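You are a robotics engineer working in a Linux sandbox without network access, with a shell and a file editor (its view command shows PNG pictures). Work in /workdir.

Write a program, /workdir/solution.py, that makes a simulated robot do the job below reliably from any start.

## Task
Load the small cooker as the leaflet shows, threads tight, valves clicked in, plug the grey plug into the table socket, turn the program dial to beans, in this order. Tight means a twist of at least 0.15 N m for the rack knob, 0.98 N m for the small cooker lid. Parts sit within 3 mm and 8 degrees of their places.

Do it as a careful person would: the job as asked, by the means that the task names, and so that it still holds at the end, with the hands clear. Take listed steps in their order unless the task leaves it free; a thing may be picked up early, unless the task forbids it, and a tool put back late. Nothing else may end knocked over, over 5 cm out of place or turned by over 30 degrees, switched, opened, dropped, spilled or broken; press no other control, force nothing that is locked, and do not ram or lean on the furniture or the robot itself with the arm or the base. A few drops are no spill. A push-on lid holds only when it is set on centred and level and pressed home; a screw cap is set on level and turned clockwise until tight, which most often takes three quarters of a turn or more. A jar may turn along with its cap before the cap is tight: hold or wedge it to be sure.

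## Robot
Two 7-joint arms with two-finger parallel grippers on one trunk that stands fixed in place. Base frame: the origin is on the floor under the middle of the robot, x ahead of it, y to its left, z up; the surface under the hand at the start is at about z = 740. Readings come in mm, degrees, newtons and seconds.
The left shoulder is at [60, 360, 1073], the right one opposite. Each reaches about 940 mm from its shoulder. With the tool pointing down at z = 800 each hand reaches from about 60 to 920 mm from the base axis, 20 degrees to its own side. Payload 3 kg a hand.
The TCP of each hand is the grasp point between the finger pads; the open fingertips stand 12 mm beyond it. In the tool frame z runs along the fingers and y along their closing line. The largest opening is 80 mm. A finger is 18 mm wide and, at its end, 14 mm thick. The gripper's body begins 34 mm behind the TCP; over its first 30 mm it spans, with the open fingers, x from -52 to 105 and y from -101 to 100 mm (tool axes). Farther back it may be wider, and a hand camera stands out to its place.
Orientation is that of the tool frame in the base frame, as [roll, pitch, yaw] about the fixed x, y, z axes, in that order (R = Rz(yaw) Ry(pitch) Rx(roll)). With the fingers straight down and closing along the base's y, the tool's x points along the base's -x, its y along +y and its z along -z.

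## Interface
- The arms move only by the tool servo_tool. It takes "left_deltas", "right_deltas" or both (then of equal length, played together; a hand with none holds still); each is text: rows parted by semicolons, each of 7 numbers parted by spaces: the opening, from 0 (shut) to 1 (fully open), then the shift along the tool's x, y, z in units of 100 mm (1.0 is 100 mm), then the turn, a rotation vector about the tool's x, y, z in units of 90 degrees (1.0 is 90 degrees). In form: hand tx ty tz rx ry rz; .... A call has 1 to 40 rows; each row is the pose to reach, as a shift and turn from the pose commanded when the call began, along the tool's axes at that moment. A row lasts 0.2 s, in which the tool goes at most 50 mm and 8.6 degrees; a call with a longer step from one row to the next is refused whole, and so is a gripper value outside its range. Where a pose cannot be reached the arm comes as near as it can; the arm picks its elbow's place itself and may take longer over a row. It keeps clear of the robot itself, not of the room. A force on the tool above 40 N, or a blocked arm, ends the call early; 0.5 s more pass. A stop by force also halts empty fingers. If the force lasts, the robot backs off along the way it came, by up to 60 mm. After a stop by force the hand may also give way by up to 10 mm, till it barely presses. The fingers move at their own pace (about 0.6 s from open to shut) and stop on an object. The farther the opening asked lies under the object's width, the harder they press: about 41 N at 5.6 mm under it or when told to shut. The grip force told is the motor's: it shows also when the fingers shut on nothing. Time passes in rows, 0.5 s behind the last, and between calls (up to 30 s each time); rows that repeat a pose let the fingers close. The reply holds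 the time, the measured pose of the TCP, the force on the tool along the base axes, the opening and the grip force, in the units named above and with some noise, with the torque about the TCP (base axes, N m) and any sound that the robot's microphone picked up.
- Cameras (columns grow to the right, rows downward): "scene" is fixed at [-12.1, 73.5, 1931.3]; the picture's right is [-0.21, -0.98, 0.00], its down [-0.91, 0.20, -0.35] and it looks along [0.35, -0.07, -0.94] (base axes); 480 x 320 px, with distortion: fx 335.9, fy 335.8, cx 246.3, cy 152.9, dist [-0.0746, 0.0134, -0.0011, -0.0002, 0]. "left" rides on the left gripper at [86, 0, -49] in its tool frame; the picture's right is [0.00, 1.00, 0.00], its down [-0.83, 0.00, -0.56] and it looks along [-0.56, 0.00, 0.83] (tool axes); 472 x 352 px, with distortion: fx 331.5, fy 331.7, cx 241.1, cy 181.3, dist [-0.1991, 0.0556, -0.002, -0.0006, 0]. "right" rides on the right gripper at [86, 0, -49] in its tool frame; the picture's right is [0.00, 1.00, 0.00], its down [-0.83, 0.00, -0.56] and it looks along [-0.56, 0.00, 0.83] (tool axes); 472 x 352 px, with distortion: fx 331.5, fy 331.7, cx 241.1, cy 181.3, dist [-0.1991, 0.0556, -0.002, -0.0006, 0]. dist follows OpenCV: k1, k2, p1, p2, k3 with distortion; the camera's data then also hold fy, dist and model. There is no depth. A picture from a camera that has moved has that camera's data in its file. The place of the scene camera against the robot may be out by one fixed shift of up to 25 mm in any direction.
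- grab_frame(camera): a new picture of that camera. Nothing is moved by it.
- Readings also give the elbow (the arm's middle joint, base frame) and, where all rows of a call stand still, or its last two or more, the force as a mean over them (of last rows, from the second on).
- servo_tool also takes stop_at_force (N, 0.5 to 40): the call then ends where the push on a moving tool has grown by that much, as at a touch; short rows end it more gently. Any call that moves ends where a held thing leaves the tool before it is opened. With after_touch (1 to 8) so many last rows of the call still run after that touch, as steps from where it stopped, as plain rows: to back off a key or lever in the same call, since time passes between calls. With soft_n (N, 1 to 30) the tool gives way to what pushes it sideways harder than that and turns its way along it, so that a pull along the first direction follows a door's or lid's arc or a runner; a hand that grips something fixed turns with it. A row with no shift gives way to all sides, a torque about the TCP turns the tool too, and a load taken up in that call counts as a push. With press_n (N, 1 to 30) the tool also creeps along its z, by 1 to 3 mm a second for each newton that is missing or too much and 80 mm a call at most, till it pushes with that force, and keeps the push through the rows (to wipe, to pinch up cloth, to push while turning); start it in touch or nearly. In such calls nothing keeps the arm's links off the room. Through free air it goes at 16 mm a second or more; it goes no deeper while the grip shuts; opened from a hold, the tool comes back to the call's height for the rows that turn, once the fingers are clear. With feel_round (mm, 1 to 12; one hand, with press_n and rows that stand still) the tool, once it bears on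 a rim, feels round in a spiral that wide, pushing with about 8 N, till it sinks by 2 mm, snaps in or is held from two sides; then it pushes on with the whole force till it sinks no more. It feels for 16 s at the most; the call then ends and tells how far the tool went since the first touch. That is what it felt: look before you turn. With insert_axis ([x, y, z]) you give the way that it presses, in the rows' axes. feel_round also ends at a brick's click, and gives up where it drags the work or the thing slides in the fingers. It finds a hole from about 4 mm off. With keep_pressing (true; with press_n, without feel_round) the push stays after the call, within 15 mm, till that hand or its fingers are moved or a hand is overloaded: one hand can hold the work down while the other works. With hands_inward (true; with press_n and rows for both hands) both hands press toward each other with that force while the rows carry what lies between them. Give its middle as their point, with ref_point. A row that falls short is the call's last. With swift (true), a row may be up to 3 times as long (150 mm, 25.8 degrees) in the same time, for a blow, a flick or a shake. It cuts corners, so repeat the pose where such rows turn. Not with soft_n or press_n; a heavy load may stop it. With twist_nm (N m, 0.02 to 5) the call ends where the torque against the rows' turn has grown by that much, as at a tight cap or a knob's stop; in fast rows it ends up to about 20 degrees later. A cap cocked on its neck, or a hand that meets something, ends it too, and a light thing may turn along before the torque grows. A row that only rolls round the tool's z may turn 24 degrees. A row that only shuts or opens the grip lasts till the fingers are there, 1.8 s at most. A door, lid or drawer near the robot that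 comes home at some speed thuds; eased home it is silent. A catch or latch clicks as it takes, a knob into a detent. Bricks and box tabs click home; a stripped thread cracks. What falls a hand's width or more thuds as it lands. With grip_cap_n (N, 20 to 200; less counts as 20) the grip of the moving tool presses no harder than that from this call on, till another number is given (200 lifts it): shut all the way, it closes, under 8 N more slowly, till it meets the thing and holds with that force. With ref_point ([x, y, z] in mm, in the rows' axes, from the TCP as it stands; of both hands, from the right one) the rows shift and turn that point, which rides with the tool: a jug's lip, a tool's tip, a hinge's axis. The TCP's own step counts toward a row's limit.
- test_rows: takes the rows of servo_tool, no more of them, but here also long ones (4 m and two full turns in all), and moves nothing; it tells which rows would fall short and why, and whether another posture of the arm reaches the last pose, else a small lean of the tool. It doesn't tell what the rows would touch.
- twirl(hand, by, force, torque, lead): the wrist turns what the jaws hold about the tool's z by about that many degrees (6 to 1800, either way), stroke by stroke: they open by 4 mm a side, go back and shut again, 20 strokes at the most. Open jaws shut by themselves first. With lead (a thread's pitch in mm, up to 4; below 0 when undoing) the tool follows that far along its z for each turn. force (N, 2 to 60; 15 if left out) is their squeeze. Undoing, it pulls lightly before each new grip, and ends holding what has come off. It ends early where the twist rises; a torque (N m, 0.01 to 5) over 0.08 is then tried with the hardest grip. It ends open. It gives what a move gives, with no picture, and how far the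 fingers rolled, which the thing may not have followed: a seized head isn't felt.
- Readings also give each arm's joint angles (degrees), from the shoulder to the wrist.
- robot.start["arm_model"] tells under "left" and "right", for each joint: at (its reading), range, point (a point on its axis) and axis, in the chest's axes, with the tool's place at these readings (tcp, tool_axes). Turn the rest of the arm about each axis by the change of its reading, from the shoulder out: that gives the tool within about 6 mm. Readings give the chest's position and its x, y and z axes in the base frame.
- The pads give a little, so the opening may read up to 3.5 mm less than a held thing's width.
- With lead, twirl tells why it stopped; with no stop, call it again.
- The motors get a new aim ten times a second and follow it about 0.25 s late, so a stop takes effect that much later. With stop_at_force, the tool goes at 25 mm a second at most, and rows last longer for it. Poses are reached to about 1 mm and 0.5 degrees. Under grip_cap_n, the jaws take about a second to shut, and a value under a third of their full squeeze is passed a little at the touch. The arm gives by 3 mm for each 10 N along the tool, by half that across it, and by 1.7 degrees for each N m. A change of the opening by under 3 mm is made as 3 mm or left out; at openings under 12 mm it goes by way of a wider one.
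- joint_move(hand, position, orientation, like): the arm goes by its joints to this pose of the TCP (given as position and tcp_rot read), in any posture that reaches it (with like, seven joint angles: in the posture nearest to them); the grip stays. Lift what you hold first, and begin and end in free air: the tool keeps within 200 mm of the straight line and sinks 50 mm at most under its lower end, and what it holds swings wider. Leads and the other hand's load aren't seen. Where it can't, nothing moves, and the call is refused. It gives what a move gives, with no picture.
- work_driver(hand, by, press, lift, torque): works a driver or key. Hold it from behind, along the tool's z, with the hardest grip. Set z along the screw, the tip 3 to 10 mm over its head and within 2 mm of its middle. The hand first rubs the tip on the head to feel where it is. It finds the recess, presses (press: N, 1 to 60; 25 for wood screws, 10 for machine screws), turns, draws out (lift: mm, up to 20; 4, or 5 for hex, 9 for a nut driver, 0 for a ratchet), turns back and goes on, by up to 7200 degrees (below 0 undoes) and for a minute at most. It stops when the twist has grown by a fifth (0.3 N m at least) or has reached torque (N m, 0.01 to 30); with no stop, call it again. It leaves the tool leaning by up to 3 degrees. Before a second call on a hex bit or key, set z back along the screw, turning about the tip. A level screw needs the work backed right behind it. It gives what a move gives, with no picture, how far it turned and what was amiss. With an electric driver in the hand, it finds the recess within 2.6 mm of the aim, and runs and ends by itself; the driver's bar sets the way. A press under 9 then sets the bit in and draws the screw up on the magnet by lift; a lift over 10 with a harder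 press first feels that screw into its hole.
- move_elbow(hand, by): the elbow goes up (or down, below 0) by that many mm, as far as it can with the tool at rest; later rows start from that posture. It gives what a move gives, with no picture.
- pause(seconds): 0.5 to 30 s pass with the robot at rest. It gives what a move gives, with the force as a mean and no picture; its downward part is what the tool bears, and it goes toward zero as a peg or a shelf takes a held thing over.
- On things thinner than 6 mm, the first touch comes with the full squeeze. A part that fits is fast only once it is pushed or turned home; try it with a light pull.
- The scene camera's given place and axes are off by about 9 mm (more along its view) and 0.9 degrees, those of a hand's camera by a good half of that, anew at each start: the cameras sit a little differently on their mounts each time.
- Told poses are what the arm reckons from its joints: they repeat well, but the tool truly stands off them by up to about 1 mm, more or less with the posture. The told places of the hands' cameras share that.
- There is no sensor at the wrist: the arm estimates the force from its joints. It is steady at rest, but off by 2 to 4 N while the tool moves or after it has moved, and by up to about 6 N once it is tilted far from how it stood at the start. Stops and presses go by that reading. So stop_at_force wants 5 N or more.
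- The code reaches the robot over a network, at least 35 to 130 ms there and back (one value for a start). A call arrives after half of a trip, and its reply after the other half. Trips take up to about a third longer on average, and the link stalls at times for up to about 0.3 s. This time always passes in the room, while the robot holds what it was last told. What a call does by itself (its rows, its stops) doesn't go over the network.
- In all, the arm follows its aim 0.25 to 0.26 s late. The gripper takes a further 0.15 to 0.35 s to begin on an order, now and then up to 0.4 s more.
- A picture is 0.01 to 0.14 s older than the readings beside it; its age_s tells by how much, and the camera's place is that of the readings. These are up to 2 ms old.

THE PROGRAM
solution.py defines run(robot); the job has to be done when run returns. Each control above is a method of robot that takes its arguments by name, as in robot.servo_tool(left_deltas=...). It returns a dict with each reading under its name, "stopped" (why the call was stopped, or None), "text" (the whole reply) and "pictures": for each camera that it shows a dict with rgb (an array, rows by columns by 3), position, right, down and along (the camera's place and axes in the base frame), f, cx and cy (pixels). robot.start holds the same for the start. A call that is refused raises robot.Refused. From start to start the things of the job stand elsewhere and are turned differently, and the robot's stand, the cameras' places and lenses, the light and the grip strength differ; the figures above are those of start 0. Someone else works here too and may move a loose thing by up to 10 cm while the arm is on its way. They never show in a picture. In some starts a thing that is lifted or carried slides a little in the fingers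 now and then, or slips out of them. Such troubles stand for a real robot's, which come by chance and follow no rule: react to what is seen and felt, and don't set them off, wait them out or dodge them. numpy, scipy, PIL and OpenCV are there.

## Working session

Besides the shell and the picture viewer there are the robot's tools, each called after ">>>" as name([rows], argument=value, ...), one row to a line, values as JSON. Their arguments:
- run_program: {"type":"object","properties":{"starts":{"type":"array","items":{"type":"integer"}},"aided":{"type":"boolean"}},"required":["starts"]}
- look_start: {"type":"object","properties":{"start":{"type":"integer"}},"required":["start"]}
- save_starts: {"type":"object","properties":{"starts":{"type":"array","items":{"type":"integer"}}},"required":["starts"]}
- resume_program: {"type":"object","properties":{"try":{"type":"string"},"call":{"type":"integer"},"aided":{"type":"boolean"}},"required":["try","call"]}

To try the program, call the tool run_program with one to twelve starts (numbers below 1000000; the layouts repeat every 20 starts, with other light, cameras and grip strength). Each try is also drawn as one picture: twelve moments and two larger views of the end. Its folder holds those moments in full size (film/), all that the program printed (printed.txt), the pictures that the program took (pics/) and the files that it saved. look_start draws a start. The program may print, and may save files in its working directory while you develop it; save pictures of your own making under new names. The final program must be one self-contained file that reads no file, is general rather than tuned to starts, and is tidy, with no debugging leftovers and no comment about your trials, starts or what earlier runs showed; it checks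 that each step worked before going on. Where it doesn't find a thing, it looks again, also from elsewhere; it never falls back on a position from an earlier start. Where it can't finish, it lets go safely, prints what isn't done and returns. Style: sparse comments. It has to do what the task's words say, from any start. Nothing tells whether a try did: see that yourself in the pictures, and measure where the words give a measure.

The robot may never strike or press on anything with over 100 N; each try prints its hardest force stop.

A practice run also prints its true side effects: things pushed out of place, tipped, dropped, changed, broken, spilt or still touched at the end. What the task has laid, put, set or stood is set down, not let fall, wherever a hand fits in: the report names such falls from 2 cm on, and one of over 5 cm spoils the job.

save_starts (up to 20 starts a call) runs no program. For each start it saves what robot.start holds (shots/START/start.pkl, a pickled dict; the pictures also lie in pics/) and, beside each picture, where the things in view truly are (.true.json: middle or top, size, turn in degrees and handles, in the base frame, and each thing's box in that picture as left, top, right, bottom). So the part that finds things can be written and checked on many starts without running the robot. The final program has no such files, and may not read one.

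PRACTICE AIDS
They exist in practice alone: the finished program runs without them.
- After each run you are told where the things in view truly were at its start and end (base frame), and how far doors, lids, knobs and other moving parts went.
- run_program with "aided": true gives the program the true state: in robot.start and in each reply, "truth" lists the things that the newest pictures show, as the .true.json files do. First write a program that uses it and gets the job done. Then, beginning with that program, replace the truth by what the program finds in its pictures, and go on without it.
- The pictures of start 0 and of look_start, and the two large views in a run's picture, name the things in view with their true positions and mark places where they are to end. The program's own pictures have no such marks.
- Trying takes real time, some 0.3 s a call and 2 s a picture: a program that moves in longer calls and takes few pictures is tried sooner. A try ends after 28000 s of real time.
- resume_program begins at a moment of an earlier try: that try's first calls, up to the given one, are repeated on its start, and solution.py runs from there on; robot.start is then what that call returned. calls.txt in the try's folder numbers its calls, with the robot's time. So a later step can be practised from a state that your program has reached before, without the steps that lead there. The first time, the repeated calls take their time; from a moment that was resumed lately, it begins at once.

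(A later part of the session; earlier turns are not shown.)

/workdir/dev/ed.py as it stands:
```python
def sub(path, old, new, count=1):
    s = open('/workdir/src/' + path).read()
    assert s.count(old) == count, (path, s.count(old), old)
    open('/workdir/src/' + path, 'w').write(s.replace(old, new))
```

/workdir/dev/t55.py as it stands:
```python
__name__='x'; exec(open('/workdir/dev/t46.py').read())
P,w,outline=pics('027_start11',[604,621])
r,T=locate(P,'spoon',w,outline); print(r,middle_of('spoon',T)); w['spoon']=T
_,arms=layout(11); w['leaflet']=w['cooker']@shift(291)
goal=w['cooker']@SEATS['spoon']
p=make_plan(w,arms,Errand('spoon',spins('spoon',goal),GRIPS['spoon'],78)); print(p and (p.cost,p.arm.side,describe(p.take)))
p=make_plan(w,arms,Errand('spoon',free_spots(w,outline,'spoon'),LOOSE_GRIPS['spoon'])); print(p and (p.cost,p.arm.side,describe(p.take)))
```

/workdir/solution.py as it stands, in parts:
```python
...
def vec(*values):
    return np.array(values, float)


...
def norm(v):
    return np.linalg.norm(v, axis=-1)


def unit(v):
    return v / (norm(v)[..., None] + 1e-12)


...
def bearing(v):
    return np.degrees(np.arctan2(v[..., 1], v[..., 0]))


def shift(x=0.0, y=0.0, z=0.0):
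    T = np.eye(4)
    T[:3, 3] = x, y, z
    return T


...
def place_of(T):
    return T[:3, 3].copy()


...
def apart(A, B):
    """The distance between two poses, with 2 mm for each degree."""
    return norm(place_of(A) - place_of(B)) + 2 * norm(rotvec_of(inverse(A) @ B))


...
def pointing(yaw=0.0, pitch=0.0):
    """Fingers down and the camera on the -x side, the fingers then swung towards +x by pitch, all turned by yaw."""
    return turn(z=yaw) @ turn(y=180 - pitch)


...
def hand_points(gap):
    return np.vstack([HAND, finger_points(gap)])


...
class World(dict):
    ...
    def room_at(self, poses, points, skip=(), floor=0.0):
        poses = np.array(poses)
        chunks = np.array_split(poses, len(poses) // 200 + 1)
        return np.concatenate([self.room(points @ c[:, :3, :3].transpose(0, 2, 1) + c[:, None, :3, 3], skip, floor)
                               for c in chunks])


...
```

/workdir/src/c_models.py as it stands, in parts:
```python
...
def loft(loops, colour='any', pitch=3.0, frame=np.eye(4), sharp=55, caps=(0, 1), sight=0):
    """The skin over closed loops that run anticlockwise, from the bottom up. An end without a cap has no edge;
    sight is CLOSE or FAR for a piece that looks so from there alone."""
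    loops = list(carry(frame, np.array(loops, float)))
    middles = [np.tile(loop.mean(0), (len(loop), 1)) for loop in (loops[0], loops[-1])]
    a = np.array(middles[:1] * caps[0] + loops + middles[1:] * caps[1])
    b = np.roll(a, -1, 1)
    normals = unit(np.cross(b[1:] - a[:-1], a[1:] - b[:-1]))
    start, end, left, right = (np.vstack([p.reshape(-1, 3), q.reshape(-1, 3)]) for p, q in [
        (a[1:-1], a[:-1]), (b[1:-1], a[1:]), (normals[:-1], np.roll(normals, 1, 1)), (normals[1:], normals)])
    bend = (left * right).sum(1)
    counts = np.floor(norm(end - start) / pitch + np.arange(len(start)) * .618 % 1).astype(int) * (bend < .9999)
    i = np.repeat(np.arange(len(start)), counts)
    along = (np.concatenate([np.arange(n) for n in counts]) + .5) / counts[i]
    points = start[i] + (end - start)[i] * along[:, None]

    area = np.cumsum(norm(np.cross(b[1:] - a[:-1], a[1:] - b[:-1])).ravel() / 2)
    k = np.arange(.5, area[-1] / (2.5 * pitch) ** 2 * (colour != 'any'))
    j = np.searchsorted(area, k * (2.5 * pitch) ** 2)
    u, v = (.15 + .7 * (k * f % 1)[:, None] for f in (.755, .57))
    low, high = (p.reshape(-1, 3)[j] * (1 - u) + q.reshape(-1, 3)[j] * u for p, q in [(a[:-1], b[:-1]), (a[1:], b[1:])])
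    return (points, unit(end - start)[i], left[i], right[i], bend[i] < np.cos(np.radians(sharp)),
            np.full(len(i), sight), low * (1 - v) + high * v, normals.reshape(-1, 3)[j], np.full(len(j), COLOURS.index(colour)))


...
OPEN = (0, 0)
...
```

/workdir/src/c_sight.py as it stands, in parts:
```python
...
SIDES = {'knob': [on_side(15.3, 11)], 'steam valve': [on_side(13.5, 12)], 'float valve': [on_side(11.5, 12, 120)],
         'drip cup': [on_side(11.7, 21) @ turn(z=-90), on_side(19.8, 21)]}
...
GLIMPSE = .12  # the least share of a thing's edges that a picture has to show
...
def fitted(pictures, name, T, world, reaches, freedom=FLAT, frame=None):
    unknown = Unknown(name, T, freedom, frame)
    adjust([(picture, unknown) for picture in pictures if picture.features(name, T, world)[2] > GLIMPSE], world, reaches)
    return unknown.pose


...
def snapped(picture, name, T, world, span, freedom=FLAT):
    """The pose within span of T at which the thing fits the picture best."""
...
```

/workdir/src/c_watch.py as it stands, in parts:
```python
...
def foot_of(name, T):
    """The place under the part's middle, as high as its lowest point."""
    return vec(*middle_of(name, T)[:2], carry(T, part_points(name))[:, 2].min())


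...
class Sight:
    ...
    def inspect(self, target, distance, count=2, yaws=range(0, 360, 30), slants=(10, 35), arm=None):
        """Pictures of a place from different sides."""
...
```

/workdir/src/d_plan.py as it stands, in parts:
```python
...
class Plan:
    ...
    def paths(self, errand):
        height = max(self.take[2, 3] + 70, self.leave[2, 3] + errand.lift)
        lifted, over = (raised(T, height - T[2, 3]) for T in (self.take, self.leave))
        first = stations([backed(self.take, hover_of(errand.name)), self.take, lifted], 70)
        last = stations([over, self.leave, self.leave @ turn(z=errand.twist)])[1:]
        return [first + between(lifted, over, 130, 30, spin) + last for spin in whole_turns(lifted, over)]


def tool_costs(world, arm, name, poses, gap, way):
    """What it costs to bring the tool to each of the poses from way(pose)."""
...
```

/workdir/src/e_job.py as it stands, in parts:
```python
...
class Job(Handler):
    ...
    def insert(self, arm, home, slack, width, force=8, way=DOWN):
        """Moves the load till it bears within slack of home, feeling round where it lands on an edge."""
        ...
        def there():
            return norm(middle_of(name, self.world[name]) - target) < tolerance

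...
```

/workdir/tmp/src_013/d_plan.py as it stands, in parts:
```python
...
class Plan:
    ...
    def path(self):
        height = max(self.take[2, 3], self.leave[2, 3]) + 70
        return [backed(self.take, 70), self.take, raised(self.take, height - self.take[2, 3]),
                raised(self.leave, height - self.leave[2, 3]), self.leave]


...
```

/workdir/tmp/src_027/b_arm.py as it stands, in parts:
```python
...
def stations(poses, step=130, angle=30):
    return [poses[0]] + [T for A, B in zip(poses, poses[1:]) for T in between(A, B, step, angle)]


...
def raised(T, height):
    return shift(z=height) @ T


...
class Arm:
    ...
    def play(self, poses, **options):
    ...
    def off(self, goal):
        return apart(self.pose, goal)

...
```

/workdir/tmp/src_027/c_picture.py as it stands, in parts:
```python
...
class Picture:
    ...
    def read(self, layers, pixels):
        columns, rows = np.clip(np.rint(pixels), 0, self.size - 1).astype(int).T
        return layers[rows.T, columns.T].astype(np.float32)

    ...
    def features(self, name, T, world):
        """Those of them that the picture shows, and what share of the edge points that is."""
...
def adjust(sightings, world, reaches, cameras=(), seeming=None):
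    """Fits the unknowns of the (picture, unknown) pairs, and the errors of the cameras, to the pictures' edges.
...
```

>>> run_program(starts=[11,16,17,18,19,2], aided=true)

```text
start 11: the program ran to its end; ended at 1935 s after 1237 calls; force stops 0; side effects: none; picture: runs/029_start11/film.png
truly, at the start (base frame, mm): small inner pot middle [645.0, 245.0, 810.0], turned -92.0 degrees; pan rack middle [347.0, 242.0, 796.0], turned 41.0 degrees; bean pan middle [580.0, 492.0, 761.0], turned -15.0 degrees; rice pan middle [374.0, 457.0, 761.0], turned 86.0 degrees; drip cup middle [364.0, -109.0, 761.0], turned -176.0 degrees; rice spoon middle [467.0, -543.0, 747.0], turned -104.0 degrees; rack knob middle [371.0, -11.0, 751.0], turned -101.0 degrees; small cooker lid middle [395.0, -339.0, 786.0], turned -54.0 degrees; steam valve middle [248.0, -28.0, 752.0], turned 6.0 degrees; float valve middle [497.0, 228.0, 747.0], turned 54.0 degrees; grey plug middle [635.0, -444.0, 752.0], turned -90.0 degrees; table socket middle [742.0, -444.0, 787.0], turned -90.0 degrees; program dial middle [413.0, -24.0, 827.0], turned to 0.0 degrees (shut 0.0, open 210.0); small cooker cord middle [627.0, -274.0, 748.0]; small cooker middle [538.0, -26.0, 832.0], turned -90.0 degrees; leaflet middle [828.0, -24.0, 1033.0], turned -90.0 degrees
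truly, at the end (base frame, mm): drip cup middle [364.0, -109.0, 761.0], turned -176.0 degrees; rice spoon middle [467.0, -543.0, 747.0], turned -104.0 degrees; small cooker lid middle [540.0, -24.0, 972.0], turned -90.0 degrees; steam valve middle [869.0, -44.0, 752.0], turned 152.0 degrees; float valve middle [497.0, 228.0, 747.0], turned 54.0 degrees; grey plug middle [635.0, -444.0, 752.0], turned -90.0 degrees; table socket middle [742.0, -444.0, 787.0], turned -90.0 degrees; program dial middle [413.0, -24.0, 827.0], turned to 0.0 degrees (shut 0.0, open 210.0); small cooker cord middle [627.0, -274.0, 748.0]
truly, parts that move: program dial turns from 0 (shut) to 210 (open) degrees: 0 at the start, 0 to 0 on the way, 0 at the end
drop bean pan 0
retry bean pan the bean pan slipped in the hand
retry bean pan the bean pan was not found
drop rice pan 3
retry rice pan the rice pan slipped in the hand
retry rice pan the rice pan was not found
drop steam valve 0
retry steam valve the steam valve slipped in the hand
retry steam valve the steam valve was not found
retry steam valve the steam valve was not found
retry steam valve the steam valve was not found
retry steam valve the steam valve was not found
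retry steam valve the steam valve was not found
retry steam valve there is no way to take the steam valve
Stopped, as there is no way to take the steam valve. Not done: steam valve, float valve, drip cup, spoon, plug, dial.

start 16: the program ran to its end; ended at 1704 s after 1036 calls; force stops 0; side effects: none; picture: runs/029_start16/film.png
truly, at the start (base frame, mm): small inner pot middle [685.0, 215.0, 810.0], turned -95.0 degrees; pan rack middle [371.0, 28.0, 796.0], turned 9.0 degrees; bean pan middle [702.0, 454.0, 761.0], turned 95.0 degrees; rice pan middle [422.0, 369.0, 761.0], turned 11.0 degrees; drip cup middle [333.0, -240.0, 761.0], turned 108.0 degrees; rice spoon middle [482.0, -657.0, 747.0], turned -87.0 degrees; rack knob middle [427.0, 201.0, 751.0], turned -38.0 degrees; small cooker lid middle [437.0, -426.0, 786.0], turned -13.0 degrees; steam valve middle [433.0, 144.0, 752.0], turned 80.0 degrees; grey plug middle [685.0, -544.0, 752.0], turned -90.0 degrees; table socket middle [792.0, -544.0, 787.0], turned -90.0 degrees; program dial middle [463.0, -124.0, 827.0], turned to 0.0 degrees (shut 0.0, open 210.0); small cooker middle [588.0, -126.0, 832.0], turned -90.0 degrees; small cooker cord middle [677.0, -374.0, 748.0]; pin block middle [370.0, -159.0, 748.0], turned -90.0 degrees; leaflet middle [878.0, -124.0, 1033.0], turned -90.0 degrees
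truly, at the end (base frame, mm): drip cup middle [333.0, -240.0, 761.0], turned 108.0 degrees; rice spoon middle [482.0, -657.0, 747.0], turned -87.0 degrees; small cooker lid middle [590.0, -124.0, 972.0], turned -90.0 degrees; steam valve middle [646.0, -159.0, 986.0], turned -5.0 degrees; float valve middle [760.0, -37.0, 747.0], turned 163.0 degrees; grey plug middle [685.0, -544.0, 752.0], turned -90.0 degrees; table socket middle [792.0, -544.0, 787.0], turned -90.0 degrees; program dial middle [463.0, -124.0, 827.0], turned to 0.0 degrees (shut 0.0, open 210.0); leaflet middle [878.0, -124.0, 1033.0], turned -90.0 degrees; small cooker middle [588.0, -126.0, 832.0], turned -90.0 degrees; crank nut middle [450.0, 710.0, 751.0], turned 90.0 degrees; spacer bush middle [450.0, 790.0, 761.0], turned -90.0 degrees
truly, parts that move: program dial turns from 0 (shut) to 210 (open) degrees: 0 at the start, 0 to 0 on the way, 0 at the end
drop bean pan 0
retry bean pan the bean pan slipped in the hand
retry bean pan the bean pan was not found
drop knob 0
retry knob the knob slipped in the hand
retry knob the knob was not found
drop steam valve 3
retry steam valve the steam valve slipped in the hand
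retry steam valve the steam valve was not found
drop float valve 3
retry float valve the float valve slipped in the hand
retry float valve the float valve was not found
retry float valve the float valve was not found
retry float valve the float valve was not found
retry float valve the float valve was not found
Stopped, as the float valve was not found. Not done: float valve, drip cup, spoon, plug, dial.

start 17: the program ran to its end; ended at 1151 s after 550 calls; force stops 0; side effects: none; picture: runs/029_start17/film.png
truly, at the start (base frame, mm): small inner pot middle [625.0, 302.0, 810.0], turned -102.0 degrees; pan rack middle [334.0, 276.0, 796.0], turned -86.0 degrees; bean pan middle [581.0, 541.0, 761.0], turned 165.0 degrees; rice pan middle [339.0, 500.0, 761.0], turned 116.0 degrees; drip cup middle [302.0, -82.0, 761.0], turned 30.0 degrees; rice spoon middle [438.0, -494.0, 747.0], turned -77.0 degrees; rack knob middle [259.0, 123.0, 751.0], turned 149.0 degrees; small cooker lid middle [395.0, -289.0, 786.0], turned -54.0 degrees; steam valve middle [345.0, 107.0, 752.0], turned -54.0 degrees; grey plug middle [635.0, -394.0, 752.0], turned -90.0 degrees; table socket middle [742.0, -394.0, 787.0], turned -90.0 degrees; program dial middle [413.0, 26.0, 827.0], turned to 0.0 degrees (shut 0.0, open 210.0); small cooker middle [538.0, 24.0, 832.0], turned -90.0 degrees; small cooker cord middle [626.0, -224.0, 748.0]; leaflet middle [828.0, 26.0, 1033.0], turned -90.0 degrees
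truly, at the end (base frame, mm): drip cup middle [302.0, -82.0, 761.0], turned 30.0 degrees; rice spoon middle [438.0, -494.0, 747.0], turned -77.0 degrees; small cooker lid middle [540.0, 26.0, 972.0], turned -90.0 degrees; steam valve middle [596.0, -10.0, 986.0], turned -49.0 degrees; float valve middle [547.0, 69.0, 983.0], turned 116.0 degrees; grey plug middle [635.0, -394.0, 752.0], turned -90.0 degrees; table socket middle [742.0, -394.0, 787.0], turned -90.0 degrees; program dial middle [413.0, 26.0, 827.0], turned to 0.0 degrees (shut 0.0, open 210.0); small cooker middle [538.0, 24.0, 832.0], turned -90.0 degrees; leaflet middle [828.0, 26.0, 1033.0], turned -90.0 degrees; pin block middle [320.0, -9.0, 748.0], turned -90.0 degrees
truly, parts that move: program dial turns from 0 (shut) to 210 (open) degrees: 0 at the start, 0 to 0 on the way, 0 at the end
drop rice pan 0
retry rice pan the rice pan slipped in the hand
retry rice pan the rice pan was not found
drop float valve 3
retry float valve the float valve slipped in the hand
retry float valve the float valve was not found
retry float valve there is no way to take the float valve
retry float valve there is no way to take the float valve
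retry float valve there is no way to take the float valve
retry float valve there is no way to take the float valve
Stopped, as there is no way to take the float valve. Not done: float valve, drip cup, spoon, plug, dial.

start 18: the program ran to its end; ended at 1653 s after 974 calls; force stops 0; side effects: none; picture: runs/029_start18/film.png
truly, at the start (base frame, mm): small inner pot middle [646.0, 239.0, 810.0], turned -85.0 degrees; pan rack middle [398.0, 301.0, 796.0], turned 103.0 degrees; bean pan middle [650.0, 476.0, 761.0], turned -21.0 degrees; rice pan middle [419.0, 504.0, 761.0], turned -168.0 degrees; drip cup middle [430.0, 170.0, 761.0], turned 113.0 degrees; rice spoon middle [515.0, -553.0, 747.0], turned -108.0 degrees; rack knob middle [337.0, -132.0, 751.0], turned 153.0 degrees; small cooker lid middle [395.0, -339.0, 786.0], turned -54.0 degrees; steam valve middle [263.0, 171.0, 752.0], turned 176.0 degrees; grey plug middle [635.0, -444.0, 752.0], turned -90.0 degrees; table socket middle [742.0, -444.0, 787.0], turned -90.0 degrees; program dial middle [413.0, -24.0, 827.0], turned to 0.0 degrees (shut 0.0, open 210.0); small cooker middle [538.0, -26.0, 832.0], turned -90.0 degrees; leaflet middle [828.0, -24.0, 1033.0], turned -90.0 degrees; small cooker cord middle [627.0, -274.0, 748.0]; pin block middle [320.0, -59.0, 748.0], turned -90.0 degrees
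truly, at the end (base frame, mm): drip cup middle [430.0, 170.0, 761.0], turned 113.0 degrees; rice spoon middle [515.0, -553.0, 747.0], turned -108.0 degrees; small cooker lid middle [541.0, -23.0, 972.0], turned -88.0 degrees; steam valve middle [598.0, -57.0, 986.0], turned -174.0 degrees; float valve middle [558.0, 11.0, 978.0], turned -50.0 degrees; grey plug middle [635.0, -444.0, 752.0], turned -90.0 degrees; table socket middle [742.0, -444.0, 787.0], turned -90.0 degrees; program dial middle [413.0, -24.0, 827.0], turned to 0.0 degrees (shut 0.0, open 210.0); leaflet middle [828.0, -24.0, 1033.0], turned -90.0 degrees; small cooker middle [539.0, -25.0, 832.0], turned -89.0 degrees
truly, parts that move: program dial turns from 0 (shut) to 210 (open) degrees: 0 at the start, 0 to 0 on the way, 0 at the end
drop rice pan 0
retry rice pan the rice pan slipped in the hand
retry rice pan the rice pan was not found
retry centring the pot and the rack are not in the middle
drop float valve 0
retry float valve the float valve slipped in the hand
retry float valve the float valve was not found
retry float valve the float valve was not found
retry float valve the float valve was not found
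retry float valve the float valve was not found
retry float valve the float valve does not go in
retry float valve the float valve was not found
retry float valve there is no way to take the float valve
Stopped, as there is no way to take the float valve. Not done: float valve, drip cup, spoon, plug, dial.

start 19: the program ran to its end; ended at 1502 s after 844 calls; force stops 0; side effects: none; picture: runs/029_start19/film.png
truly, at the start (base frame, mm): small inner pot middle [632.0, 288.0, 810.0], turned -93.0 degrees; pan rack middle [407.0, 287.0, 796.0], turned -153.0 degrees; bean pan middle [698.0, 571.0, 761.0], turned 35.0 degrees; rice pan middle [397.0, 501.0, 761.0], turned -93.0 degrees; drip cup middle [322.0, 79.0, 761.0], turned -177.0 degrees; rice spoon middle [515.0, -484.0, 747.0], turned -91.0 degrees; rack knob middle [314.0, -53.0, 751.0], turned 157.0 degrees; small cooker lid middle [445.0, -289.0, 786.0], turned -54.0 degrees; steam valve middle [404.0, 64.0, 752.0], turned 169.0 degrees; float valve middle [430.0, -26.0, 747.0], turned 31.0 degrees; grey plug middle [685.0, -394.0, 752.0], turned -90.0 degrees; table socket middle [792.0, -394.0, 787.0], turned -90.0 degrees; program dial middle [463.0, 26.0, 827.0], turned to 0.0 degrees (shut 0.0, open 210.0); leaflet middle [878.0, 26.0, 1033.0], turned -90.0 degrees; small cooker middle [588.0, 24.0, 832.0], turned -90.0 degrees; small cooker cord middle [677.0, -224.0, 748.0]
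truly, at the end (base frame, mm): drip cup middle [912.0, 38.0, 752.0], turned 115.0 degrees; rice spoon middle [515.0, -484.0, 747.0], turned -91.0 degrees; small cooker lid middle [590.0, 26.0, 972.0], turned -90.0 degrees; steam valve middle [646.0, -9.0, 986.0], turned -81.0 degrees; float valve middle [646.0, 67.0, 984.0], turned 69.0 degrees; grey plug middle [685.0, -394.0, 752.0], turned -90.0 degrees; table socket middle [792.0, -394.0, 787.0], turned -90.0 degrees; program dial middle [463.0, 26.0, 827.0], turned to 0.0 degrees (shut 0.0, open 210.0); small cooker middle [588.0, 24.0, 832.0], turned -90.0 degrees; leaflet middle [878.0, 26.0, 1033.0], turned -90.0 degrees; pin block middle [370.0, -9.0, 748.0], turned -90.0 degrees
truly, parts that move: program dial turns from 0 (shut) to 210 (open) degrees: 0 at the start, 0 to 0 on the way, 0 at the end
retry rice pan the rice pan slipped in the hand
drop float valve 0
retry float valve the float valve slipped in the hand
retry float valve the float valve was not found
drop drip cup 3
retry drip cup the drip cup slipped in the hand
retry drip cup the drip cup was not found
retry drip cup the drip cup was not found
retry drip cup the drip cup was not found
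retry drip cup the drip cup was not found
Stopped, as the drip cup was not found. Not done: drip cup, spoon, plug, dial.

start 2: the program ran to its end; ended at 1179 s after 688 calls; force stops 0; side effects: none; picture: runs/029_start2/film.png
truly, at the start (base frame, mm): small inner pot middle [680.0, 189.0, 810.0], turned -93.0 degrees; pan rack middle [451.0, 198.0, 796.0], turned -180.0 degrees; bean pan middle [759.0, 440.0, 761.0], turned -57.0 degrees; rice pan middle [403.0, 422.0, 761.0], turned -149.0 degrees; drip cup middle [421.0, 45.0, 761.0], turned 62.0 degrees; rice spoon middle [562.0, -590.0, 747.0], turned -96.0 degrees; rack knob middle [320.0, 111.0, 751.0], turned 96.0 degrees; small cooker lid middle [432.0, -405.0, 786.0], turned -95.0 degrees; steam valve middle [325.0, -224.0, 752.0], turned -107.0 degrees; grey plug middle [685.0, -494.0, 752.0], turned -90.0 degrees; table socket middle [792.0, -494.0, 787.0], turned -90.0 degrees; program dial middle [463.0, -74.0, 827.0], turned to 0.0 degrees (shut 0.0, open 210.0); small cooker cord middle [677.0, -324.0, 748.0]; small cooker middle [588.0, -76.0, 832.0], turned -90.0 degrees; leaflet middle [878.0, -74.0, 1033.0], turned -90.0 degrees
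truly, at the end (base frame, mm): drip cup middle [549.0, 382.0, 760.0], turned -90.0 degrees; rice spoon middle [562.0, -590.0, 747.0], turned -96.0 degrees; small cooker lid middle [590.0, -74.0, 972.0], turned -90.0 degrees; steam valve middle [861.0, -236.0, 752.0], turned -140.0 degrees; float valve middle [413.0, -250.0, 747.0], turned 145.0 degrees; grey plug middle [685.0, -494.0, 752.0], turned -90.0 degrees; table socket middle [792.0, -494.0, 787.0], turned -90.0 degrees; program dial middle [463.0, -74.0, 827.0], turned to 0.0 degrees (shut 0.0, open 210.0); small cooker middle [588.0, -76.0, 832.0], turned -90.0 degrees; leaflet middle [878.0, -74.0, 1033.0], turned -90.0 degrees; thumb nut middle [375.0, 755.0, 749.0], turned 90.0 degrees; crank nut middle [450.0, 760.0, 751.0], turned 90.0 degrees; pin block middle [370.0, -109.0, 748.0], turned -90.0 degrees
truly, parts that move: program dial turns from 0 (shut) to 210 (open) degrees: 0 at the start, 0 to 0 on the way, 0 at the end
drop rice pan 0
retry rice pan the rice pan slipped in the hand
retry rice pan the rice pan was not found
drop steam valve 0
retry steam valve the steam valve slipped in the hand
retry steam valve the steam valve was not found
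retry steam valve there is no way to take the steam valve
retry steam valve there is no way to take the steam valve
retry steam valve there is no way to take the steam valve
Stopped, as there is no way to take the steam valve. Not done: steam valve, float valve, drip cup, spoon, plug, dial.
```

```bash
cd /workdir; cp -r src tmp/src_029; dev/build.sh; sed -n 120,200p src/c_picture.py; awk 'length>125' solution.py | wc -l; awk 'length>125 {print FILENAME":"FNR": "length}' solution.py; grep -n '#' solution.py; grep -n -i -E 'truth|open\(|pickle|debug|print\(' solution.py; python -m pyflakes solution.py 2>&1 | head
```

```text
2178 solution.py
        return (match * inside).sum(1) / (.8 * inside.sum(1) + .2 * len(edges) + 3) * paint

    def find_edges(self, points, tangents, reach):
        """The edge nearest to each point within reach pixels: its pixel, its normal and a weight."""
        pixels, n, _ = self.across(points, tangents)
        steps = np.arange(-reach - 1, reach + 1.01, .5)
        spread = pixels[:, None] + steps[:, None] * n[:, None]
        side = (n[:, ::-1] * vec(1, -1))[:, None]
        left, middle, right = (cv2.remap(self.image, (spread + k * side).astype(np.float32), None, cv2.INTER_CUBIC,
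                                         borderMode=cv2.BORDER_REPLICATE) for k in (-1, 0, 1))
        profile = (left + middle + right) / 3
        slope = norm(profile[:, 2:] - profile[:, :-2])
        before, here, after = slope[:, :-2], slope[:, 1:-1], slope[:, 2:]
        merit = np.sqrt(here) * np.exp(-.5 * (steps[2:-2] / reach) ** 2) * ((here >= after) & (here > before))
        i = np.arange(len(points)), merit.argmax(1)
        offset = steps[2:-2][i[1]] + .25 * (before - after)[i] / np.minimum((before + after - 2 * here)[i], -1e-6)
        return pixels + offset[:, None] * n, n, (merit[i] > 0) * ramp(here[i], 2.5, 12)


class Unknown:
    """A pose to be fitted, free to shift and turn in the given frame by about the given amounts."""

    def __init__(self, name, pose, freedom, frame=None):
        self.name, self.first, self.freedom = name, pose, vec(*freedom)
        self.frame = shift(*place_of(pose)) if frame is None else frame
        self.change = np.zeros(6)

    @property
    def pose(self):
        return self.frame @ nudge(self.change) @ inverse(self.frame) @ self.first


def leverage(frame, points, pulls):
    R = frame[:3, :3]
    return np.hstack([pulls @ R, np.radians(np.cross(points - frame[:3, 3], pulls) @ R)])


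def adjust(sightings, world, reaches, cameras=(), seeming=None):
    """Fits the unknowns of the (picture, unknown) pairs, and the errors of the cameras, to the pictures' edges.

    seeming tells where the thing seems to be in each picture while the cameras' errors are still unknown.
    """
    unknowns = list({id(unknown): unknown for _, unknown in sightings}.values())
    if not unknowns:
        return
    owners = unknowns + list(cameras)
    scale = np.concatenate([u.freedom for u in unknowns] + [vec(5, 5, 7, .5, .5, .5) for _ in cameras])
    values = [u.change for u in unknowns] + [camera.error for camera in cameras]
    for reach in reaches:
        found = []
        for picture, unknown in sightings:
            model, T = MODELS[unknown.name], seeming[picture] if seeming else unknown.pose
            edges = picture.features(unknown.name, T, world)[0]
            if len(edges) > 5:
                found.append((picture, unknown, model.points[edges], *picture.find_edges(
                    carry(T, model.points[edges]), model.tangents[edges] @ T[:3, :3].T, reach)))
        for _ in range(3):
            normal, side = np.eye(len(scale)), -np.concatenate(values) / np.where(scale, scale, 1)
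            for picture, unknown, local, targets, n, weights in found:
                points = carry(unknown.pose, local)
                pixels = picture.project(points + np.eye(4, 3, -1)[:, None] * .1)[0]
                pulls = ((pixels[1:] - pixels[0]) * n).sum(-1).T * 10
                miss = ((targets - pixels[0]) * n).sum(1)
                J = np.zeros((len(points), len(owners), 6))
                J[:, owners.index(unknown)] = leverage(unknown.frame, points, pulls)
                if picture.camera in cameras:
                    J[:, owners.index(picture.camera)] = -leverage(picture.pose, points, pulls)
                J = J.reshape(len(points), -1) * scale
                weights = weights * min(2, 100 / len(points)) / (1 + (miss / (6 if seeming else max(.4, reach / 4))) ** 2)
                normal += J.T @ (J * weights[:, None])
                side += J.T @ (miss * weights)
            for value, step in zip(values, (np.linalg.solve(normal, side) * scale).reshape(-1, 6)):
                value += step
            for camera in cameras:
                camera.offset = nudge(camera.error)
9
solution.py:630: 127
solution.py:655: 128
solution.py:993: 126
solution.py:1271: 127
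solution.py:1359: 127
solution.py:1409: 135
solution.py:1555: 131
solution.py:1841: 126
solution.py:2077: 129
14:CRUISE = TABLE + 160  # no loose thing on the table reaches this high
172:# Places on the cooker (panel towards -x), on the lid (handle along x) and on the socket (face towards -x).
296:        q = np.maximum(q, self.low + (0, 0, 0, 30, 0, 0, 0))  # start with the elbow bent the right way
970:# How the small parts lie when they have toppled; the float valve only leans so far that it falls flat.
992:# How else a part may rest once it has fallen.
994:GLIMPSE = .12  # the least share of a thing's edges that a picture has to show
995:# How far a fit may shift and turn a thing.
1435:# Grips that only have to move a part across the table.
1585:    stand = World(leaflet=world['leaflet'])  # its place is known less well, so it gets a wider berth
1596:# Where the parts belong on the cooker or, for the valves, on the lid.
2169:            print('Stopped, as %s. Not done: %s.' % (failure, ', '.join(name for name in steps if name not in self.done)))
2174:                print('While clearing the hands:', failure)
python3.13: No module named pyflakes
```

```bash
cd /workdir; awk 'length>120 {print FILENAME":"FNR": "$0}' src/*.py
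```

```text
src/b_arm.py:54:         kinds += [(55 * side, -20, -75 * side, 150, -50 * side, 50, middle + roll) for side in (-1, 1) for roll in (-80, 80)]
src/c_models.py:21:         return edges & (self.sight * (300 - norm(eye - self.middle)) >= 0), (unit(eye - self.spots) * self.normals).sum(1) > .3
src/c_models.py:46:             np.full(len(i), sight), low * (1 - v) + high * v, normals.reshape(-1, 3)[j], np.full(len(j), COLOURS.index(colour)))
src/c_models.py:65:     levels = [(radius * d, z[0] + radius * h) for d, h in steps] + [(radius * d, z[1] - radius * h) for d, h in steps[::-1]]
src/c_models.py:117:         lathe([(69.4, 15.2), (70.4, 15.2), (70.4, 15.5), (61.6, 15.5), (61.6, 15.2), (62.6, 15.2)], 'plain', 5, caps=OPEN),
src/c_picture.py:188:                 weights = weights * min(2, 100 / len(points)) / (1 + (miss / (6 if seeming else max(.4, reach / 4))) ** 2)
src/c_sight.py:48: FALLEN = {**{name: headed(range(0, 180, 18), *sides) for name, sides in SIDES.items()}, 'float valve': [np.eye(4), HEADSTAND]}
src/c_sight.py:125:     adjust([(picture, unknown) for picture in pictures if picture.features(name, T, world)[2] > GLIMPSE], world, reaches)
src/c_watch.py:125:         adjust([(picture, u) for picture in pictures for u in unknowns], self.world, (3, 2), list(self.cameras.values()))
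src/c_watch.py:145:                 other = fitted(pictures, name, snapped(picture, name, T, self.world, 10, freedom), self.world, (3, 2), freedom)
src/c_watch.py:184:         """Looks for a part that fell onto the cooker, into its seat or to one of the heights; tells whether it is there."""
src/c_watch.py:187:         guesses = [locate(pictures, name, world, self.outline, top, height, FALLEN.get(name, ()))[1] for height in heights]
src/c_watch.py:233:         poses = [fitted(pictures, 'spoon', about(slot, turn(y=a), goal), self.world, (6, 3, 2), (1.5, 1.5, 1.5, 2, 2, 2), slot)
src/c_watch.py:240:         """Measures from straight above how the part and the pot stand in the cooker; tells whether the part was seen."""
src/d_plan.py:25:                  @ pointing(0, pitch), opening, width, cost + abs(pitch) / 15) for yaw in yaws for pitch in (0, 25, 31, -20, -35, -50)]
src/d_plan.py:150:         options = [(plan, path) for plan in [own for own in plans if own.arm is arm][:10] for path in plan.paths(errand)]
src/d_plan.py:153:             rated += [(plan.cost + strain + len(path) / 8, plan, path) for (plan, path), strain in zip(options, strains)]
src/d_plan.py:170:                 over = frame @ shift(along, y[held].min() + width / 2, max(foot_of(name, T)[2] + 14.5, z[held].max() - 14))
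src/d_plan.py:171:                 tools = [over @ shift(-pitch / 8, 0, abs(pitch) / 18) @ pointing(0, pitch) for pitch in (0, 15, 30, -20, -35, -50)]
src/d_plan.py:173:                 grip = Grip(inverse(T) @ tools[costs.argmin()], width + 12, width, abs(along) / 4 + width / 5, width * .6)
src/e_job.py:26:         return poses[np.argmin(tool_costs(self.world, arm, name, poses, gap, raised) + [arm.off(T) / 100 for T in poses])]
src/e_job.py:88:         if apart(take, plan.take) > 30 or self.world.room_at([take], hand_points(grip.opening), [name], floor=15)[0] < 0:
src/e_job.py:248:         """Finds a lost part on the table or else on the cooker; tells whether it is in its place, out of the hand's reach."""
src/e_job.py:367:             arm.play(stations([grip, raised(grip, 11), raised(grip, 11), raised(moved, 11), raised(moved, 11), moved], 2)
src/e_job.py:484:         pictures = self.sight.inspect(place_of(socket @ shift(z=45)), 220, 2, bearing(socket[:3, 0]) + vec(-30, 0, 30), (48, 58))
src/e_job.py:576:             print('Stopped, as %s. Not done: %s.' % (failure, ', '.join(name for name in steps if name not in self.done)))
```

```bash
cd /workdir; python - <<'E'
import sys; sys.path.insert(0,'/workdir/dev')
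from ed import sub
sub('b_arm.py',"-50 * side, 50, middle + roll) for side in (-1, 1) for roll in (-80, 80)]","-50 * side, 50, middle + roll)\n                  for side in (-1, 1) for roll in (-80, 80)]")
sub('c_models.py',"        return edges & (self.sight * (300 - norm(eye - self.middle)) >= 0), (unit(eye - self.spots) * self.normals).sum(1) > .3",
"        edges &= self.sight * (300 - norm(eye - self.middle)) >= 0\n        return edges, (unit(eye - self.spots) * self.normals).sum(1) > .3")
sub('c_models.py',"""np.cos(np.radians(sharp)),
            np.full(len(i), sight), low""","""np.cos(np.radians(sharp)),
            np.full(len(i), sight),
            low""")
sub('c_models.py',"    levels = [(radius * d, z[0] + radius * h) for d, h in steps] + [(radius * d,","    levels = [(radius * d, z[0] + radius * h) for d, h in steps]\n    levels += [(radius * d,")
sub('c_models.py',"(62.6, 15.2)], 'plain', 5, caps=OPEN),","(62.6, 15.2)],\n              'plain', 5, caps=OPEN),")
sub('c_picture.py',"                weights = weights * min(2, 100 / len(points)) / (1 + (miss / (6 if seeming else max(.4, reach / 4))) ** 2)",
"                scatter = 6 if seeming else max(.4, reach / 4)\n                weights = weights * min(2, 100 / len(points)) / (1 + (miss / scatter) ** 2)")
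sub('c_sight.py',"for name, sides in SIDES.items()}, 'float valve'","for name, sides in SIDES.items()},\n          'float valve'")
sub('c_sight.py',"    adjust([(picture, unknown) for picture in pictures if picture.features(name, T, world)[2] > GLIMPSE], world, reaches)",
"    sightings = [(picture, unknown) for picture in pictures if picture.features(name, T, world)[2] > GLIMPSE]\n    adjust(sightings, world, reaches)")
sub('c_watch.py',"adjust([(picture, u) for picture in pictures for u in unknowns], self.world,","adjust(list(itertools.product(pictures, unknowns)), self.world,")
sub('c_watch.py',"                other = fitted(pictures, name, snapped(picture, name, T, self.world, 10, freedom), self.world, (3, 2), freedom)",
"                other = snapped(picture, name, T, self.world, 10, freedom)\n                other = fitted(pictures, name, other, self.world, (3, 2), freedom)")
sub('c_watch.py',"Looks for a part that fell onto the cooker, into its seat or to one of the heights; tells whether it is there.","Looks for a part on the cooker, in its seat or at one of the heights; tells whether it is there.")
sub('c_watch.py',"FALLEN.get(name, ()))[1] for height in heights]","FALLEN.get(name, ()))[1]\n                   for height in heights]")
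sub('c_watch.py',"""goal), self.world, (6, 3, 2), (1.5, 1.5, 1.5, 2, 2, 2), slot)
                 for a in (0, -4, 4)]""","""goal), self.world, (6, 3, 2),
                        (1.5, 1.5, 1.5, 2, 2, 2), slot) for a in (0, -4, 4)]""")
sub('c_watch.py',"tells whether the part was seen.","tells whether it was seen.")
sub('d_plan.py',"cost + abs(pitch) / 15) for yaw in yaws for pitch in","cost + abs(pitch) / 15)\n            for yaw in yaws for pitch in")
sub('d_plan.py',"        options = [(plan, path) for plan in [own for own in plans if own.arm is arm][:10] for path in plan.paths(errand)]",
"        own = [plan for plan in plans if plan.arm is arm][:10]\n        options = [(plan, path) for plan in own for path in plan.paths(errand)]")
sub('d_plan.py',"plan, path) for (plan, path), strain in zip(options, strains)]","plan, path)\n                      for (plan, path), strain in zip(options, strains)]")
sub('d_plan.py',"                over = frame @ shift(along, y[held].min() + width / 2, max(foot_of(name, T)[2] + 14.5, z[held].max() - 14))",
"                height = max(foot_of(name, T)[2] + 14.5, z[held].max() - 14)\n                over = frame @ shift(along, y[held].min() + width / 2, height)")
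sub('d_plan.py',"@ pointing(0, pitch) for pitch in (0, 15, 30, -20, -35, -50)]","@ pointing(0, pitch)\n                         for pitch in (0, 15, 30, -20, -35, -50)]")
sub('d_plan.py',"width + 12, width, abs(along) / 4","width + 12, width,\n                            abs(along) / 4")
sub('e_job.py',"        return poses[np.argmin(tool_costs(self.world, arm, name, poses, gap, raised) + [arm.off(T) / 100 for T in poses])]",
"        costs = tool_costs(self.world, arm, name, poses, gap, raised) + [arm.off(T) / 100 for T in poses]\n        return poses[np.argmin(costs)]")
sub('e_job.py',"        if apart(take, plan.take) > 30 or self.world.room_at([take], hand_points(grip.opening), [name], floor=15)[0] < 0:",
"        room = self.world.room_at([take], hand_points(grip.opening), [name], floor=15)[0]\n        if apart(take, plan.take) > 30 or room < 0:")
sub('e_job.py',"Finds a lost part on the table or else on the cooker; tells whether it is in its place, out of the hand's reach.","Finds a lost part on the table or on the cooker; tells whether it is in its place, where no hand fits.")
sub('e_job.py',"""            arm.play(stations([grip, raised(grip, 11), raised(grip, 11), raised(moved, 11), raised(moved, 11), moved], 2)
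                     + [moved] * 2)""","""            arm.play(stations([grip, *[raised(grip, 11)] * 2, *[raised(moved, 11)] * 2, moved], 2) + [moved] * 2)""")
sub('e_job.py',"        pictures = self.sight.inspect(place_of(socket @ shift(z=45)), 220, 2, bearing(socket[:3, 0]) + vec(-30, 0, 30), (48, 58))",
"        yaws = bearing(socket[:3, 0]) + vec(-30, 0, 30)\n        pictures = self.sight.inspect(place_of(socket @ shift(z=45)), 220, 2, yaws, (48, 58))")
sub('e_job.py',"            print('Stopped, as %s. Not done: %s.' % (failure, ', '.join(name for name in steps if name not in self.done)))",
"            undone = [name for name in steps if name not in self.done]\n            print('Stopped, as %s. Not done: %s.' % (failure, ', '.join(undone)))")
E
dev/build.sh; awk 'length>120 {print FILENAME":"FNR": "$0}' src/*.py; export OMP_NUM_THREADS=1; python dev/t55.py; python - <<'E'
import ast,re
src=open('/workdir/solution.py').read(); tree=ast.parse(src)
names=[n.name for n in ast.walk(tree) if isinstance(n,(ast.FunctionDef,ast.ClassDef))]+[t.id for n in tree.body if isinstance(n,ast.Assign) for tt in n.targets for t in ast.walk(tt) if isinstance(t,ast.Name)]
print([n for n in set(names) if len(re.findall(r'\b%s\b'%n,src))<2])
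E
cp solution.py tmp/final_030.py
```

```text
2197 solution.py
0.8802395321907659 [170.54 -14.8  746.7 ]
(np.float64(6.21633345249213), 'left', 'p[190. -21. 756.] tilt 35 to az 163, cam az 163 z0.6')
(np.float64(6.490338764880226), 'left', 'p[181. -18. 755.] tilt 20 to az 163, cam az 163 z0.3')
[]
```

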